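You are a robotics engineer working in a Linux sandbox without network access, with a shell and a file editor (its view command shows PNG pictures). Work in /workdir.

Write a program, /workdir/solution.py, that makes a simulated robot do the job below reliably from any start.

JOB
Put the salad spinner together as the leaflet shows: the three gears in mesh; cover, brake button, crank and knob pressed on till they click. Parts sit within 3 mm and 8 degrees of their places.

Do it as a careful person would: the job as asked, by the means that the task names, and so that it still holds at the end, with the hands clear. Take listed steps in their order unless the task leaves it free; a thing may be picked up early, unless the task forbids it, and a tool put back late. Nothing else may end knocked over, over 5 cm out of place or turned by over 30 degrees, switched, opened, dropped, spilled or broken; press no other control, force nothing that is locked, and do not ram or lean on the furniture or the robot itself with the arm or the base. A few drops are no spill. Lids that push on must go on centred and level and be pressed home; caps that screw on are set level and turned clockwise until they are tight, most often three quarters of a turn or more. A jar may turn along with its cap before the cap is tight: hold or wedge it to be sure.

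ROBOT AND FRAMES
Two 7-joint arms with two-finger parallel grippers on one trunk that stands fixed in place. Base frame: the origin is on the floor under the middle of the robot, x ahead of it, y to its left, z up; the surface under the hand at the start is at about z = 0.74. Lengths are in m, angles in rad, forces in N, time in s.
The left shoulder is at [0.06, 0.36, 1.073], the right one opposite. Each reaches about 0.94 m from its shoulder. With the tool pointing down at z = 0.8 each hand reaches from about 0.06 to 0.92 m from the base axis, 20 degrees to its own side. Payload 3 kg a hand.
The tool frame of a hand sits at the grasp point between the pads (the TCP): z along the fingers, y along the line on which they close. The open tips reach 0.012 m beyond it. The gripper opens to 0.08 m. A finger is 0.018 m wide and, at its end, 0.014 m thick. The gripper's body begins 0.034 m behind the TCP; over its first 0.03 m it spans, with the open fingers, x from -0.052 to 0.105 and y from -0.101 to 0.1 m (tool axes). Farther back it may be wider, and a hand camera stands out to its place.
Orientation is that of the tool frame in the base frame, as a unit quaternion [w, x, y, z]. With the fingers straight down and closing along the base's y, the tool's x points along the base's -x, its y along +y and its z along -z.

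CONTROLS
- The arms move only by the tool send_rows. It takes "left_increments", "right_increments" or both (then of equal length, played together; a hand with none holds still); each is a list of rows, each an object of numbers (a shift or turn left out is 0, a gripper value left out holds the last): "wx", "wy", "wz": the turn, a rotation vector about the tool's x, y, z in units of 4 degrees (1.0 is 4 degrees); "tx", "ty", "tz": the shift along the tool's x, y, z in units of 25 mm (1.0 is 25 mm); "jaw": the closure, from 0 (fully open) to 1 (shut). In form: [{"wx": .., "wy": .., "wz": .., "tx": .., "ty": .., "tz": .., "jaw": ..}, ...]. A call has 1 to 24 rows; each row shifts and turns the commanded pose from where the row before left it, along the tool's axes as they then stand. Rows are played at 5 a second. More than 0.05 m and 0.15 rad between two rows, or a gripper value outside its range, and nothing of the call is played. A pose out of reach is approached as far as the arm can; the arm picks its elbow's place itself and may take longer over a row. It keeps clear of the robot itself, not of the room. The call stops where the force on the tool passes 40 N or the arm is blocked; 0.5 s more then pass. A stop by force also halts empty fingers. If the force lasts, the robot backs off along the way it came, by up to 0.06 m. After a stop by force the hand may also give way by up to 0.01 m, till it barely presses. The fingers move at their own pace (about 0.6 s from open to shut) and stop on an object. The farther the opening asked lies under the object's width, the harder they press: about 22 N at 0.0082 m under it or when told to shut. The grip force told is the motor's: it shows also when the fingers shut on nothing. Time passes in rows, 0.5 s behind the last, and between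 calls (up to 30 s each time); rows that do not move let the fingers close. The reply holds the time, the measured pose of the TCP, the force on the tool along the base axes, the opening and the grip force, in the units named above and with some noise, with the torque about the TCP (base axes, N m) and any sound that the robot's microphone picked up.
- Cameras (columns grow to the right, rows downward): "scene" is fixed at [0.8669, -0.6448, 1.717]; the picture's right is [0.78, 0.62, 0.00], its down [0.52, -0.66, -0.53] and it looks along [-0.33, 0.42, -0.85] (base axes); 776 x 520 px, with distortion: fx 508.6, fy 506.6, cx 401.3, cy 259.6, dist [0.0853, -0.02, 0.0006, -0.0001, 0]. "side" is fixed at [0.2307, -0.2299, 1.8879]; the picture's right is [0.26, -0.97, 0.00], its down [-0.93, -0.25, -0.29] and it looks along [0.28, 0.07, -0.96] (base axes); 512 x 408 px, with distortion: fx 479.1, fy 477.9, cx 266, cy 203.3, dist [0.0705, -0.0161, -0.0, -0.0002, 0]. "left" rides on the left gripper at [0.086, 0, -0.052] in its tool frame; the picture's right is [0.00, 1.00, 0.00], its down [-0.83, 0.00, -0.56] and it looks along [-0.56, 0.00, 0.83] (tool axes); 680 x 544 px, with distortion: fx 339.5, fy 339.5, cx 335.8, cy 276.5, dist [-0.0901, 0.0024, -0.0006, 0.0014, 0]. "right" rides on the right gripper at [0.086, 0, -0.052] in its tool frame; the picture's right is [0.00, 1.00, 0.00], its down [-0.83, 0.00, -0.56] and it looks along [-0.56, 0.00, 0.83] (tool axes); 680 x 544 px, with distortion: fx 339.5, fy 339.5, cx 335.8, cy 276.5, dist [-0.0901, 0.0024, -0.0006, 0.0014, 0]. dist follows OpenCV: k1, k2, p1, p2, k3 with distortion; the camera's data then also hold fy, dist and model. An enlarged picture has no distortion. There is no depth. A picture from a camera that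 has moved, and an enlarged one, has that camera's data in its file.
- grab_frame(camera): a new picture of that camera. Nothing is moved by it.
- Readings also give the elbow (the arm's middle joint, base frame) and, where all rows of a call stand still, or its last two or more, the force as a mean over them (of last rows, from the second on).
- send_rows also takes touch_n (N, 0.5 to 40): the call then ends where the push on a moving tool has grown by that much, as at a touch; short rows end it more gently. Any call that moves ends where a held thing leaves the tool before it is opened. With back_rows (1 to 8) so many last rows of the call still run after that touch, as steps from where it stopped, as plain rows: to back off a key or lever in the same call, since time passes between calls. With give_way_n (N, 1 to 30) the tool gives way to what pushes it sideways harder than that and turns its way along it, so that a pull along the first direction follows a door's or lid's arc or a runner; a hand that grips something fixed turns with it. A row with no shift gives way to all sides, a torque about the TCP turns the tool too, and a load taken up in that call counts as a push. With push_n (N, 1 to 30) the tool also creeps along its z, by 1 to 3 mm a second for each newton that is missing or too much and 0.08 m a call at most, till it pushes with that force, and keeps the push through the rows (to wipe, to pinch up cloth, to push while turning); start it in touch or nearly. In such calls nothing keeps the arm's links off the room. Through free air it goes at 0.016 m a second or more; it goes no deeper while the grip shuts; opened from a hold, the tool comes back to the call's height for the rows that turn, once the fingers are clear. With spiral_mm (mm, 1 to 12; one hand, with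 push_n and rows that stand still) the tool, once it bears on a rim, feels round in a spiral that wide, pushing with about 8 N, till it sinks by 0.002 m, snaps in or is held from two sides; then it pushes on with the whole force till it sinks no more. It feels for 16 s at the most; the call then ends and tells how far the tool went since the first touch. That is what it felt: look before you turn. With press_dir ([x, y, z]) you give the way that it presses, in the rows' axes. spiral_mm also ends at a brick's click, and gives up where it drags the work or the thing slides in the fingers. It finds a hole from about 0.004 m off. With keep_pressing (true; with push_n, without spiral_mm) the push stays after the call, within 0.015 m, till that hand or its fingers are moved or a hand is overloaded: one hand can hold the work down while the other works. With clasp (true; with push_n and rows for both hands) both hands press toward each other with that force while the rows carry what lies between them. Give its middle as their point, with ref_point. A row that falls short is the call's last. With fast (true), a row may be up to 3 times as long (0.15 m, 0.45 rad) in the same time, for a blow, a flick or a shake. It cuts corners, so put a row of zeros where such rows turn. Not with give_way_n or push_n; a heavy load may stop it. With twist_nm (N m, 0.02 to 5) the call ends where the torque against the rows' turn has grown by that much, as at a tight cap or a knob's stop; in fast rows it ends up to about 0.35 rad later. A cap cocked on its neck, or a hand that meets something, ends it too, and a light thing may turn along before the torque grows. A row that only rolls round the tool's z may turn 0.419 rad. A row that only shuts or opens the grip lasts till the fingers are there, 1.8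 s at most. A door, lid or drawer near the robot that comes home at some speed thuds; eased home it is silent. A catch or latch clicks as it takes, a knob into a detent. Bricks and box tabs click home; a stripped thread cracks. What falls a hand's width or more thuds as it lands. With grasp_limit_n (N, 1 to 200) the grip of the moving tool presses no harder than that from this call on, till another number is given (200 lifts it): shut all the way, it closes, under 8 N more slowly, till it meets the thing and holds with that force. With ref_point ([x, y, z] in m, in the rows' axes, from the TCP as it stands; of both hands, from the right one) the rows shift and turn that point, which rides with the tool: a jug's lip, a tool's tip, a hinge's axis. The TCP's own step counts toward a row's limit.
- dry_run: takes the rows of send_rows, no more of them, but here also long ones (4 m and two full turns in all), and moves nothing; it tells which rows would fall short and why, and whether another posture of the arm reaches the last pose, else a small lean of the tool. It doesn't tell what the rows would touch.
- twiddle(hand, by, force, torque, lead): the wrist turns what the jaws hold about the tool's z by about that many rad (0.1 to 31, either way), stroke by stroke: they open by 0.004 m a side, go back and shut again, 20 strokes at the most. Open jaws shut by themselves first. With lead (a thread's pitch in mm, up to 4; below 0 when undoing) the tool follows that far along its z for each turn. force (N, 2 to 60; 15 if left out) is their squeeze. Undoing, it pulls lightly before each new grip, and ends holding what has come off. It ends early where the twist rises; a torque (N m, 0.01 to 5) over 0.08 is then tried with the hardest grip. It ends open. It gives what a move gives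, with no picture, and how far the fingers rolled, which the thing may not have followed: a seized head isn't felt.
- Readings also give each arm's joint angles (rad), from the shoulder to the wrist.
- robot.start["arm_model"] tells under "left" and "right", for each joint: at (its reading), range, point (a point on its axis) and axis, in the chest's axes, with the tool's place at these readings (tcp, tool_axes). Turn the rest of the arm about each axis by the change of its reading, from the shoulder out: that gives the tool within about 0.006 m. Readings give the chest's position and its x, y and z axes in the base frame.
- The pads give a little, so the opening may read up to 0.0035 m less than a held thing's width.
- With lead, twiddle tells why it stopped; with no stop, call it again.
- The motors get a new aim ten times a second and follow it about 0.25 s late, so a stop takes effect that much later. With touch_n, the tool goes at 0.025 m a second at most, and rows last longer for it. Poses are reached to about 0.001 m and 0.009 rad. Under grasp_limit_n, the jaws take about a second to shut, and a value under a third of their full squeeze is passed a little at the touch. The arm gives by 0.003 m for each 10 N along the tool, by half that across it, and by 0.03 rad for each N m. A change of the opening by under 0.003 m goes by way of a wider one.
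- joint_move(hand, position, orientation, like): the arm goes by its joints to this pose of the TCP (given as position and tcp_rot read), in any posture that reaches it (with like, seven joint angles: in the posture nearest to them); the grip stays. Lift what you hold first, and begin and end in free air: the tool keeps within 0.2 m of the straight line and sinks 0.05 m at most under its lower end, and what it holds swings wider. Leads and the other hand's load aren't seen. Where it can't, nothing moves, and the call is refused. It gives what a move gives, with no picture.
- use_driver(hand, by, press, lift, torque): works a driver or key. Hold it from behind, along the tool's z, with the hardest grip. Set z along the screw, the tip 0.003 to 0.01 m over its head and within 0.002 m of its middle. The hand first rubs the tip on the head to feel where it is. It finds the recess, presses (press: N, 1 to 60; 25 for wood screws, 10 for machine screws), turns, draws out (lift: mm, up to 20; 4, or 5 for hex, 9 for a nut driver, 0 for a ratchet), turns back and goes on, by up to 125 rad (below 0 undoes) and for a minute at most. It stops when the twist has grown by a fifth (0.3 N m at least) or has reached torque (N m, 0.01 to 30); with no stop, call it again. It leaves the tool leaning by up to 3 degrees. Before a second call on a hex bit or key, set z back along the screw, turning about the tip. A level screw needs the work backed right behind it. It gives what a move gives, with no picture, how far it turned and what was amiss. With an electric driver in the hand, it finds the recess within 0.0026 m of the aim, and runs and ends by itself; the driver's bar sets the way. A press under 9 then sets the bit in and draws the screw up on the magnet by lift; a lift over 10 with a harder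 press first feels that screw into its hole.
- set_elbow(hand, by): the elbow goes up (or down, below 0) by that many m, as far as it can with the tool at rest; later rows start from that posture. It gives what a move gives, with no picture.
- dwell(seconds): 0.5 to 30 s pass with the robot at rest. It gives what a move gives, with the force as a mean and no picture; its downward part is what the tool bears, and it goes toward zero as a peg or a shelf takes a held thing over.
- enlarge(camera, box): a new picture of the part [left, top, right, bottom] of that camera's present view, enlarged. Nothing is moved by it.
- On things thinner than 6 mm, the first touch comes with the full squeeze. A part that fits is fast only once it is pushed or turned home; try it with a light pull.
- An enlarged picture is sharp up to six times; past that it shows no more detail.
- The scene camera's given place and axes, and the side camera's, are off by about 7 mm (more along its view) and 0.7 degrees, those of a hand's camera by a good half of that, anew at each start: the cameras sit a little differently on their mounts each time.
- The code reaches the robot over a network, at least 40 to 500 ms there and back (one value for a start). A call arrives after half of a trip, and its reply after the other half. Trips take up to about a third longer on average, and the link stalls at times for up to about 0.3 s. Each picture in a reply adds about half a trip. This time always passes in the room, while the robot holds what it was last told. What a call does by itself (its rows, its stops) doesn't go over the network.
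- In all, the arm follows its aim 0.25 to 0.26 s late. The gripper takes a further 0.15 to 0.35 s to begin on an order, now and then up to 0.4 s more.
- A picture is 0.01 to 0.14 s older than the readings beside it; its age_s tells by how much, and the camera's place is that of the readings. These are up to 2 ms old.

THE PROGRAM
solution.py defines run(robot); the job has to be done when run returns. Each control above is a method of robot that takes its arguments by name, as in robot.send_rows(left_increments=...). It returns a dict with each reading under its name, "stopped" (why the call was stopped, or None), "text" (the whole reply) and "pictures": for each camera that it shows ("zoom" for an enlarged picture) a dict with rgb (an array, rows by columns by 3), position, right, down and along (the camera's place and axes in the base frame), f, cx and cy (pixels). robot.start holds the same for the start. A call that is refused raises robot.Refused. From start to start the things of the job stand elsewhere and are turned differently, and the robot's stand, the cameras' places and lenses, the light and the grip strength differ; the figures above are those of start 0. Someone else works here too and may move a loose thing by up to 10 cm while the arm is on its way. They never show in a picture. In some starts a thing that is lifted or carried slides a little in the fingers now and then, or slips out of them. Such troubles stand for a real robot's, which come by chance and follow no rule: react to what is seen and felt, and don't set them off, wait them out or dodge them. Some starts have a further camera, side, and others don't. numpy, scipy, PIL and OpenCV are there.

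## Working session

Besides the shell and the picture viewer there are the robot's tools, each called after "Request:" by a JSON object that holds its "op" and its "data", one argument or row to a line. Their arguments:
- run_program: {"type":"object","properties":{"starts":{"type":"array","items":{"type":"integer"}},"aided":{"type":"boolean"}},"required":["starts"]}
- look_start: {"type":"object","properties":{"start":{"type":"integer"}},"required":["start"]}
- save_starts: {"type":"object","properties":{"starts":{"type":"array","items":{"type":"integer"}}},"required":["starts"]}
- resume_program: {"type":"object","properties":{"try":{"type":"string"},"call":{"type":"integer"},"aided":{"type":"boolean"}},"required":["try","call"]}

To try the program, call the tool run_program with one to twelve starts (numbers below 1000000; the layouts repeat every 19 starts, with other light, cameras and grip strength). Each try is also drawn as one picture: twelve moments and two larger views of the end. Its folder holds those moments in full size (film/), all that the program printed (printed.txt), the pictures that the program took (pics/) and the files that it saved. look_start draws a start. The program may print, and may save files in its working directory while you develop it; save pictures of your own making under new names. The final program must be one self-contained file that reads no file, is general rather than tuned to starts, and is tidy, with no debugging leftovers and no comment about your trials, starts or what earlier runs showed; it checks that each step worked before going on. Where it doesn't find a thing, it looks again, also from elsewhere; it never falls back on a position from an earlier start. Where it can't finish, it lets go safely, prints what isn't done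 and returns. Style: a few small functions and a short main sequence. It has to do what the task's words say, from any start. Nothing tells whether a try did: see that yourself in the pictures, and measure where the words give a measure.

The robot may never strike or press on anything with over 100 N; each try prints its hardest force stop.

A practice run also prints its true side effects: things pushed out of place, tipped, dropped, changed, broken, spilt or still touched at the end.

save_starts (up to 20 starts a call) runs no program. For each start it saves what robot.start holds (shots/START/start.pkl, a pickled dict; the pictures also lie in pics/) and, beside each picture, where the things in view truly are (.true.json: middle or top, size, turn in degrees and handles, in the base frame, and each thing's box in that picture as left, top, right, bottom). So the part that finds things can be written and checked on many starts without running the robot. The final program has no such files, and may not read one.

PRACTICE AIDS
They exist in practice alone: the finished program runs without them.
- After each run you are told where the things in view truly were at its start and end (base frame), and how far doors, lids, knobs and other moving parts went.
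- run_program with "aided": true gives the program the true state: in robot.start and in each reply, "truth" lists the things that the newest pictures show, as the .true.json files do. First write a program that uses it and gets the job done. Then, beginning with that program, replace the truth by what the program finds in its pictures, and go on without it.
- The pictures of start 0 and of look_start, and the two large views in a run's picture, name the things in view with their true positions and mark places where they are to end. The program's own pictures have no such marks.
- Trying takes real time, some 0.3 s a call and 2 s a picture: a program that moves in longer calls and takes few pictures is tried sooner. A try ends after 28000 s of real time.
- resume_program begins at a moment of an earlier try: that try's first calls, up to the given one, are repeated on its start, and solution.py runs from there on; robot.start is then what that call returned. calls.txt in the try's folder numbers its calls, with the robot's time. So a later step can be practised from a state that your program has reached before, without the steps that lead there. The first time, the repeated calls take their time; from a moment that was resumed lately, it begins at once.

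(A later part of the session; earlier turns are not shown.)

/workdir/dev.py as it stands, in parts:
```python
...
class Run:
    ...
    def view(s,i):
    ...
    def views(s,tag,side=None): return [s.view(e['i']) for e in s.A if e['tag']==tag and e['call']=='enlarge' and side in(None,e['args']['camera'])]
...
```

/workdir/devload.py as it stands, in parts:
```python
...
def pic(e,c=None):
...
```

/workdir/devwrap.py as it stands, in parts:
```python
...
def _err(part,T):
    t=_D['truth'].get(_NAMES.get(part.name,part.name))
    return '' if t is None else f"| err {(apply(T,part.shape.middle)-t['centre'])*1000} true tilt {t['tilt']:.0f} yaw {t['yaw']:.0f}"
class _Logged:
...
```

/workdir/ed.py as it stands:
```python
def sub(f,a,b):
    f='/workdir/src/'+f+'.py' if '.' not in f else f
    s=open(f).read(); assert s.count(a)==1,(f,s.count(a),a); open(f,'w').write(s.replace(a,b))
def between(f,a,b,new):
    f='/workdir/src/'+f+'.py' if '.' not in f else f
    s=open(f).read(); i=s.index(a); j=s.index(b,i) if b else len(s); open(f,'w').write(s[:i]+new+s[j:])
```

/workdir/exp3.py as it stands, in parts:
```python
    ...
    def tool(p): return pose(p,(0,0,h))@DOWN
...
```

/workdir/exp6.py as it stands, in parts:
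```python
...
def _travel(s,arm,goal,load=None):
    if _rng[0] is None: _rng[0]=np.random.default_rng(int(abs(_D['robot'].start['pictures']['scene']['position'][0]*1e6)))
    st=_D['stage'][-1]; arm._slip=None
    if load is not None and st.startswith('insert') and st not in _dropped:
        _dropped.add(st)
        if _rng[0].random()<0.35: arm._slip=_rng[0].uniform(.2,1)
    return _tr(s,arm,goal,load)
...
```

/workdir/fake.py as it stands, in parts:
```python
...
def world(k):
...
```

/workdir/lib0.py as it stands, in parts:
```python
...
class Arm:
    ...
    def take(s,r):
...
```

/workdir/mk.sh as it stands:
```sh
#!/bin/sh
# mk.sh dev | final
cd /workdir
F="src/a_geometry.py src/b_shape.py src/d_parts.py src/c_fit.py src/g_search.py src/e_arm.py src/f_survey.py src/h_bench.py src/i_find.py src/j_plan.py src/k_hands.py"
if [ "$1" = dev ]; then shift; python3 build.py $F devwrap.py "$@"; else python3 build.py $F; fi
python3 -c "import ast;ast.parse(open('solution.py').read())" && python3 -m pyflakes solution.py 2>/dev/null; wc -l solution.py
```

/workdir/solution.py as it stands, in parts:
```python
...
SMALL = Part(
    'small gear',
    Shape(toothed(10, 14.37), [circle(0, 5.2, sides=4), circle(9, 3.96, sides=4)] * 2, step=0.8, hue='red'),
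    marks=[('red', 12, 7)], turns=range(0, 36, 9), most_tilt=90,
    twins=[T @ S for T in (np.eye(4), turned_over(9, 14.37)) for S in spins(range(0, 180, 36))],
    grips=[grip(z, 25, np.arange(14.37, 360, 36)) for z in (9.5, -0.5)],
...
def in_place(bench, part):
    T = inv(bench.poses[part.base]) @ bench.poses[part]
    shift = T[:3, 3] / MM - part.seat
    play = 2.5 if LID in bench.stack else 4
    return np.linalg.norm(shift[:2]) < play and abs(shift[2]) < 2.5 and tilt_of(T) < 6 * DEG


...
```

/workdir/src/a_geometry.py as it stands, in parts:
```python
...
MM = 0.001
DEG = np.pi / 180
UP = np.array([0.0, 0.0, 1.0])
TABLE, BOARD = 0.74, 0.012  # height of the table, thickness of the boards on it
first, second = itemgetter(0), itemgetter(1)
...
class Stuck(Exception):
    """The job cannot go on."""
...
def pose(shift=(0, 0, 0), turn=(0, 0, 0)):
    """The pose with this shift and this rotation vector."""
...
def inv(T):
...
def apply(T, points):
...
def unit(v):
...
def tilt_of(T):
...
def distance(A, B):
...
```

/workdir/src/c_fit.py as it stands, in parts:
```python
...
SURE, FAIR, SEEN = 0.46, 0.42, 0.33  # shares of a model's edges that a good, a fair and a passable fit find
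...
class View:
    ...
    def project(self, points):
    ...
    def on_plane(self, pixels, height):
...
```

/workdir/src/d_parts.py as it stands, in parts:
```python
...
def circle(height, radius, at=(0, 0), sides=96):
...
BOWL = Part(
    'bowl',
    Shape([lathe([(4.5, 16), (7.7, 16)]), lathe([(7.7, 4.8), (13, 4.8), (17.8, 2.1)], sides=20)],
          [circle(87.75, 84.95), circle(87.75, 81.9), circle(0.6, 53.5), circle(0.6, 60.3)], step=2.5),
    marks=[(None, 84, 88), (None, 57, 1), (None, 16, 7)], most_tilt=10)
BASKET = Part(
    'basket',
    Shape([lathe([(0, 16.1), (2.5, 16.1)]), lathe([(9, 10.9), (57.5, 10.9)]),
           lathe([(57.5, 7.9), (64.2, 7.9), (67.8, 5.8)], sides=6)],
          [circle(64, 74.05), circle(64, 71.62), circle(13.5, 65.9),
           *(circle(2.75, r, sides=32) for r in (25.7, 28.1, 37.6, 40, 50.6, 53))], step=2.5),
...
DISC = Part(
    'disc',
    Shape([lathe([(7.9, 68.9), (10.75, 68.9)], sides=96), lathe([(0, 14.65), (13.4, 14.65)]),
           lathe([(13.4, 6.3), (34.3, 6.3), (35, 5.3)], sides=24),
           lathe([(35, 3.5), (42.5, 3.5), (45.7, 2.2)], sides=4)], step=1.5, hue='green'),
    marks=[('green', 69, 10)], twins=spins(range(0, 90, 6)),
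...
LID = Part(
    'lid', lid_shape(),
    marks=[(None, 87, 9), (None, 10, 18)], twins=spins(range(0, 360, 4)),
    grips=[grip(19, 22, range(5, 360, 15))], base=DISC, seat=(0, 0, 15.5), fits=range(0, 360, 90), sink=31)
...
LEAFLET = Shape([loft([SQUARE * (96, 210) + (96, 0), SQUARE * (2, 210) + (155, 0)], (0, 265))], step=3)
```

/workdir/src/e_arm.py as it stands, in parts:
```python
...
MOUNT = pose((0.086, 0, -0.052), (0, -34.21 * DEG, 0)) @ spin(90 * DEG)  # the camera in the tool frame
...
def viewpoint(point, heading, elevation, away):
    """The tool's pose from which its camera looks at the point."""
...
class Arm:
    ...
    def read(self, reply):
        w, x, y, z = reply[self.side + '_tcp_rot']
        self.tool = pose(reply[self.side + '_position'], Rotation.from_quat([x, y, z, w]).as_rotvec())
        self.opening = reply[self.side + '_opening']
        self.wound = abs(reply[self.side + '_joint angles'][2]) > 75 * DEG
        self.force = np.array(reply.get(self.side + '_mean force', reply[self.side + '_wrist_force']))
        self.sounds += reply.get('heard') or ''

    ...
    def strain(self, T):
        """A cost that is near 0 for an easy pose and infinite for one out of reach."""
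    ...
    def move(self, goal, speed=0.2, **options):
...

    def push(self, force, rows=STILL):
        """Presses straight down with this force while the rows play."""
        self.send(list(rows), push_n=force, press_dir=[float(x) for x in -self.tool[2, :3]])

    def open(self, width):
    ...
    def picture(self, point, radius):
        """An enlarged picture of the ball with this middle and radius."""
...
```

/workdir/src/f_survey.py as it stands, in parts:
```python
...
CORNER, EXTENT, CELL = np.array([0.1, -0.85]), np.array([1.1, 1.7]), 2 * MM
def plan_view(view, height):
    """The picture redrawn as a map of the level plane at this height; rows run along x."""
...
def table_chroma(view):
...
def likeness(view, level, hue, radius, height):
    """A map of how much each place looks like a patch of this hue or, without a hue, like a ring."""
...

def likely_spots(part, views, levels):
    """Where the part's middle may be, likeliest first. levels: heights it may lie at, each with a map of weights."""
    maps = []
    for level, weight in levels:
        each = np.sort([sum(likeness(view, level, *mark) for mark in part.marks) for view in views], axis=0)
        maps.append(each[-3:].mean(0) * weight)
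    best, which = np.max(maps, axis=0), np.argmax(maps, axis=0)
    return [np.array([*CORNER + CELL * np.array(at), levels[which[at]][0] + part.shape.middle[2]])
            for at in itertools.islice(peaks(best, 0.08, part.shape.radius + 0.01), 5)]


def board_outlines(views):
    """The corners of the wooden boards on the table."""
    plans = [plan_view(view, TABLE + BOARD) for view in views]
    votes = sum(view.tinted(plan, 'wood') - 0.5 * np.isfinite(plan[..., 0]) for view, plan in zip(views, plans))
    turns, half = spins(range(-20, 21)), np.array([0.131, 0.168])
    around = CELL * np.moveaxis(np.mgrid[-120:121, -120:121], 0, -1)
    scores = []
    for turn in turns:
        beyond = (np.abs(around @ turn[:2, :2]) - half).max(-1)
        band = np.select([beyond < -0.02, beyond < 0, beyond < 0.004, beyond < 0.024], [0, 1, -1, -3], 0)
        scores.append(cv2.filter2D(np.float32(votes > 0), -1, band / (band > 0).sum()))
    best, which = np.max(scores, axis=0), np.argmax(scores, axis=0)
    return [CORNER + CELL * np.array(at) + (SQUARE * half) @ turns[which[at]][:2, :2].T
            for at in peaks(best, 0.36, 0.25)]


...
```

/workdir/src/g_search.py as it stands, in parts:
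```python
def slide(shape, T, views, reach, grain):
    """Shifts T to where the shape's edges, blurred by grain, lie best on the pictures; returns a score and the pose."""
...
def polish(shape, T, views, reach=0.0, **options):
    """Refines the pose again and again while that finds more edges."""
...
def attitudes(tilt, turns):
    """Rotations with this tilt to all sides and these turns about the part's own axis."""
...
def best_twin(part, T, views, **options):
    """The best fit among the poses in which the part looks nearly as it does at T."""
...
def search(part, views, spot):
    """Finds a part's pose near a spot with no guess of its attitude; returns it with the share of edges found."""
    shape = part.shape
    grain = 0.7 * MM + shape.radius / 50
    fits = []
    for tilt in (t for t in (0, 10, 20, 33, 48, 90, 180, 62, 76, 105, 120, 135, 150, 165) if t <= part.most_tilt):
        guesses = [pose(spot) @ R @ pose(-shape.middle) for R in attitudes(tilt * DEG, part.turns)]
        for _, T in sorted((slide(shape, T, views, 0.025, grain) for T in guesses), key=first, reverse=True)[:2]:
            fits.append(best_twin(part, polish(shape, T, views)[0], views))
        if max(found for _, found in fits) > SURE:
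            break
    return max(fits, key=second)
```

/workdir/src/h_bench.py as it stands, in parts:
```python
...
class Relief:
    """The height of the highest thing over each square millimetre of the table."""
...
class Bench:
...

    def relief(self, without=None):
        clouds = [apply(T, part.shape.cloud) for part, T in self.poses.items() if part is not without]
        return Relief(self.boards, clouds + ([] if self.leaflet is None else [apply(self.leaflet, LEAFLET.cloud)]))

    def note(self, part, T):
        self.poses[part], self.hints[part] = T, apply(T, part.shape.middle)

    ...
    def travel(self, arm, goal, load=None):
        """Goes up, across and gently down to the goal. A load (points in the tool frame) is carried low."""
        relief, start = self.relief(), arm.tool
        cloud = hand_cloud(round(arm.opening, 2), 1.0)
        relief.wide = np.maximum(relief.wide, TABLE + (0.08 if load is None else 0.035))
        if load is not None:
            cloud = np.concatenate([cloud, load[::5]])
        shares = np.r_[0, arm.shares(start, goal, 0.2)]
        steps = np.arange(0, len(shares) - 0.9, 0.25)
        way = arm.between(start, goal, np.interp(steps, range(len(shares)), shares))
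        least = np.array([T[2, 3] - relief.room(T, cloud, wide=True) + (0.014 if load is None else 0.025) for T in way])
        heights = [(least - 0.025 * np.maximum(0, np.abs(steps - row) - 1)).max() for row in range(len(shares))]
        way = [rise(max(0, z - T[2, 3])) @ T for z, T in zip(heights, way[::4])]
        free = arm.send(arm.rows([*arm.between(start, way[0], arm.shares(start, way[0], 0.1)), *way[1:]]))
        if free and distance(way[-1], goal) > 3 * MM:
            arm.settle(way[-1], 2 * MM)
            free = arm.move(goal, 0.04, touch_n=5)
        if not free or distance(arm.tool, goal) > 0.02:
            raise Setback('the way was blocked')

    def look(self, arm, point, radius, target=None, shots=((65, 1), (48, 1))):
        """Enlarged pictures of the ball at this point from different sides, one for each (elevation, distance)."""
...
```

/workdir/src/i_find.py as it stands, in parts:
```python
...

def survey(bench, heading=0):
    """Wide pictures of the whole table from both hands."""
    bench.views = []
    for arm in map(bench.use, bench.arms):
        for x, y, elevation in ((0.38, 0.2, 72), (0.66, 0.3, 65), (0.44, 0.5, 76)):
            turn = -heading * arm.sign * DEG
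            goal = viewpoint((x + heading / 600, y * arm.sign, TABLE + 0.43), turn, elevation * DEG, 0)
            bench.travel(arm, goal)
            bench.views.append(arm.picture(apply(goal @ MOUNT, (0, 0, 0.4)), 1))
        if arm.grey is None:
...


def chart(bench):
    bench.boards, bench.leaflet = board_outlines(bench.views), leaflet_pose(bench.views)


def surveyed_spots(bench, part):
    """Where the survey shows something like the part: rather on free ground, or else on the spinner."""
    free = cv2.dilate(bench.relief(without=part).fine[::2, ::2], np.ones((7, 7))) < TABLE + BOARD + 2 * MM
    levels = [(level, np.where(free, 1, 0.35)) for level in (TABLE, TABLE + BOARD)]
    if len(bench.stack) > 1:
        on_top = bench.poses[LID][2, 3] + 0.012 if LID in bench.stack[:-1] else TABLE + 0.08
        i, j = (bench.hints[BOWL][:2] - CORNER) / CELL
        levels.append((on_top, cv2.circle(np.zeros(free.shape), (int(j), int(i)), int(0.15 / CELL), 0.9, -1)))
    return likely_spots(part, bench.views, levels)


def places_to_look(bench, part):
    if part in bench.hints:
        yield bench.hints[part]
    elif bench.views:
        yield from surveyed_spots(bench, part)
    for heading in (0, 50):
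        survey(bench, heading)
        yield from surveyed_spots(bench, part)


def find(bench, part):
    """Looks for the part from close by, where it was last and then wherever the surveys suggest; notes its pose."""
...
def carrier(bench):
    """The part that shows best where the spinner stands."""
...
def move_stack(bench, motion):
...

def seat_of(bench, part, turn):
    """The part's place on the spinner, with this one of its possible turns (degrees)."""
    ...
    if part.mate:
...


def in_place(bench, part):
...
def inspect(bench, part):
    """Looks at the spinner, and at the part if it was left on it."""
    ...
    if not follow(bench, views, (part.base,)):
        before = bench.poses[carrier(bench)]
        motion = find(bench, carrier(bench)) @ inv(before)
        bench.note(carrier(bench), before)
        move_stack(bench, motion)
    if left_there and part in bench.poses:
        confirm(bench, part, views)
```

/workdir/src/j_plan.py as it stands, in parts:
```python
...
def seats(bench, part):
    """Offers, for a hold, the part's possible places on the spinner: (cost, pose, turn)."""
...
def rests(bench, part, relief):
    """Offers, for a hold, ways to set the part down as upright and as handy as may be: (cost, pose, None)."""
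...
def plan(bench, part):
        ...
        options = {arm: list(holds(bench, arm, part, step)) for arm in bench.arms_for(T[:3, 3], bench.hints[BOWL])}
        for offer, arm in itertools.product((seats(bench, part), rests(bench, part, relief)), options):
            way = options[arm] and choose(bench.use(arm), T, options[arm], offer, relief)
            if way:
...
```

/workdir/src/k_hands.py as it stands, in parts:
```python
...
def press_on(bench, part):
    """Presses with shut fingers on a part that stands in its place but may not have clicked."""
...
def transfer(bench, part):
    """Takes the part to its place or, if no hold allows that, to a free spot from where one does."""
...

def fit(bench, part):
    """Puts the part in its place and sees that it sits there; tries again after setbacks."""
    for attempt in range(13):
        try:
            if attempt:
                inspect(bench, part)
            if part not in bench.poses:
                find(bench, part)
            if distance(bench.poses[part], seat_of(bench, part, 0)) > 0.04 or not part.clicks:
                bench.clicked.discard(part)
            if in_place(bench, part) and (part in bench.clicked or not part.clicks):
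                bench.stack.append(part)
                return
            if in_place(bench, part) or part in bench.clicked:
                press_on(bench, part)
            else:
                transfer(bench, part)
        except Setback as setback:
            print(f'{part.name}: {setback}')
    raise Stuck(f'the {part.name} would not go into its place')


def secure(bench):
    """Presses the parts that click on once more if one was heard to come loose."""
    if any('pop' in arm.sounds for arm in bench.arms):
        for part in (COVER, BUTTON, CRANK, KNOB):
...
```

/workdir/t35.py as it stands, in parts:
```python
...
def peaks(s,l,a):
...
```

```bash
cd /workdir && for s in 38 44; do echo "--- $s"; sed -n '/FORCED SLIP insert lid/,$p' runs/014_start$s/trace.txt | grep -v "dry:" | sed -E 's/the force on the tool changed.*/F/; s/true tilt/tt/; s/ +/ /g' | cut -c1-150 | head -24; done; ls runs/014_start38/film | tail -4; python3 - <<'E'
exec(open('dev.py').read())
ims=[]
for s in (38,44):
    R=Run(f'runs/014_start{s}'); i0=max(e['i'] for e in R.A if e['tag']=='insert lid')
    es=[e for e in R.A if e['i']>i0 and e['call']=='enlarge']
    for e in es[:2]+[x for x in es if x['tag']=='find lid'][:1]:
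        ims.append(cv2.resize(pic(e)['rgb'][...,::-1],(560,448)))
cv2.imwrite('v/a.png',np.vstack([np.hstack(ims[:3]),np.hstack((ims[3:]+ims[:1])[:3])]))
E
```

```text
--- 38
 630 #293 FORCED SLIP insert lid u 0.93
 636 #295 at [ 600.8 -118. 899.5] bowl [596.6 -99.4 783.8]
 642 #298 !! transfer lid it slipped out of the fingers (forced)
 651 #305 fit disc 2 moved [-0.3 -2.2 -1.6] yaw -1.6 tilt 3.2 q 0.30 | err [-3.8 23. 9.4] tt 62 yaw -179
 659 #311 search disc r [ 597.4 -106.5 806.9] yaw -0.5 tilt 61.7 q 0.64 7s | err [ 0.3 -0.4 -0.3] tt 62 yaw -179
 696 #325 survey done
 716 #333 search lid r [ 628.6 -292.3 821.2] yaw 5.5 tilt 118.3 q 0.11 36s | err [ -4.5 -25.6 8.8] tt 29 yaw -103
 756 #339 search lid r [ 266.3 -330.9 762.3] yaw 1.8 tilt 46.7 q 0.13 36s | err [-377.9 -79.5 -32.1] tt 29 yaw -103
 795 #345 search lid r [514.9 83.8 773.3] yaw 91.7 tilt 138.6 q 0.09 36s | err [-108.6 340.7 -43.3] tt 29 yaw -103
 841 #352 search lid l [712.4 81.6 718.9] yaw -1.3 tilt 63.0 q 0.10 39s | err [ 65.7 336. -79.1] tt 29 yaw -103
 900 #365 survey done
 911 #371 search lid r [ 635.5 -282.3 803.5] yaw -115.8 tilt 124.4 q 0.16 36s | err [ -0.1 -16.7 -10.2] tt 29 yaw -103
 950 #377 search lid r [ 420.1 -100.2 786.2] yaw -162.7 tilt 121.0 q 0.08 37s | err [-224.9 147.2 -26.8] tt 29 yaw -103
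 988 #383 search lid r [ 609.1 -113.9 771.1] yaw -50.0 tilt 134.5 q 0.12 38s | err [-14.5 133.2 -44.7] tt 29 yaw -103
 1032 #390 search lid l [427.8 314.7 792.7] yaw -13.5 tilt 60.9 q 0.17 38s | err [-191.7 567.3 -4.7] tt 29 yaw -103
 1032 #390 !! find lid the lid is nowhere to be seen
 1069 #392 VERDICT bas 0.0/0 dis 29.3/62 lid 161.6/29 sma 625.7/0 idl 400.2/48 lar 432.4/0 cov 279.8/9 bra 344.8/0 cra 225.8/0 kno 346.2/0 sounds ['',
 1069 #392 END real 1391
--- 44
 565 #262 FORCED SLIP insert lid u 0.95
 571 #264 at [634.1 -53.8 897.4] bowl [631.3 -43.6 784.3]
 577 #267 !! transfer lid it slipped out of the fingers (forced)
 588 #274 fit disc 2 moved [-3.4 -0.4 3.5] yaw 0.8 tilt 0.5 q 0.32 | err [-9.4 23.4 12. ] tt 60 yaw -98
 596 #280 search disc r [632.1 -48.6 807.4] yaw 6.8 tilt 59.1 q 0.58 8s | err [ 0.3 0.5 -0.8] tt 60 yaw -98
 638 #294 survey done
 652 #300 search lid r [ 704.3 -154.6 748.5] yaw 62.6 tilt 122.2 q 0.11 38s | err [ 38.9 43.7 -65.7] tt 31 yaw -93
 691 #306 search lid r [ 407.9 -263.6 813.2] yaw -56.9 tilt 103.5 q 0.09 38s | err [-238.2 -79.6 3.6] tt 31 yaw -93
 730 #312 search lid r [ 653.5 -212.3 791.4] yaw 176.1 tilt 118.6 q 0.14 36s | err [ -8.3 -12.7 -22. ] tt 31 yaw -93
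 779 #320 search lid l [550.3 163.3 776.2] yaw -104.9 tilt 134.3 q 0.08 36s | err [-99.9 346.7 -40.7] tt 31 yaw -93
 826 #327 search lid r [480.4 -57.2 795.7] yaw -8.2 tilt 46.2 q 0.09 39s | err [-169.9 125.6 0.4] tt 31 yaw -93
 890 #340 !! find lid the way was blocked
 890 #350 !! inspect lid there is no place to look from
 890 #360 !! inspect lid there is no place to look from
 890 #370 !! inspect lid there is no place to look from
 890 #380 !! inspect lid there is no place to look from
 890 #390 !! inspect lid there is no place to look from
 890 #400 !! inspect lid there is no place to look from
 890 #410 !! inspect lid there is no place to look from
 890 #420 !! inspect lid there is no place to look from
 890 #430 !! inspect lid there is no place to look from
 890 #440 !! inspect lid there is no place to look from
 890 #450 !! inspect lid there is no place to look from
 939 #452 VERDICT bas 0.0/0 dis 27.1/60 lid 149.4/31 sma 662.8/0 idl 267.5/0 lar 514.2/0 cov 273.1/0 bra 260.4/0 cra 533.3/0 kno 133.9/0 sounds ['', '
08_561s.png
09_696s.png
10_942s.png
11_1069s.png
```

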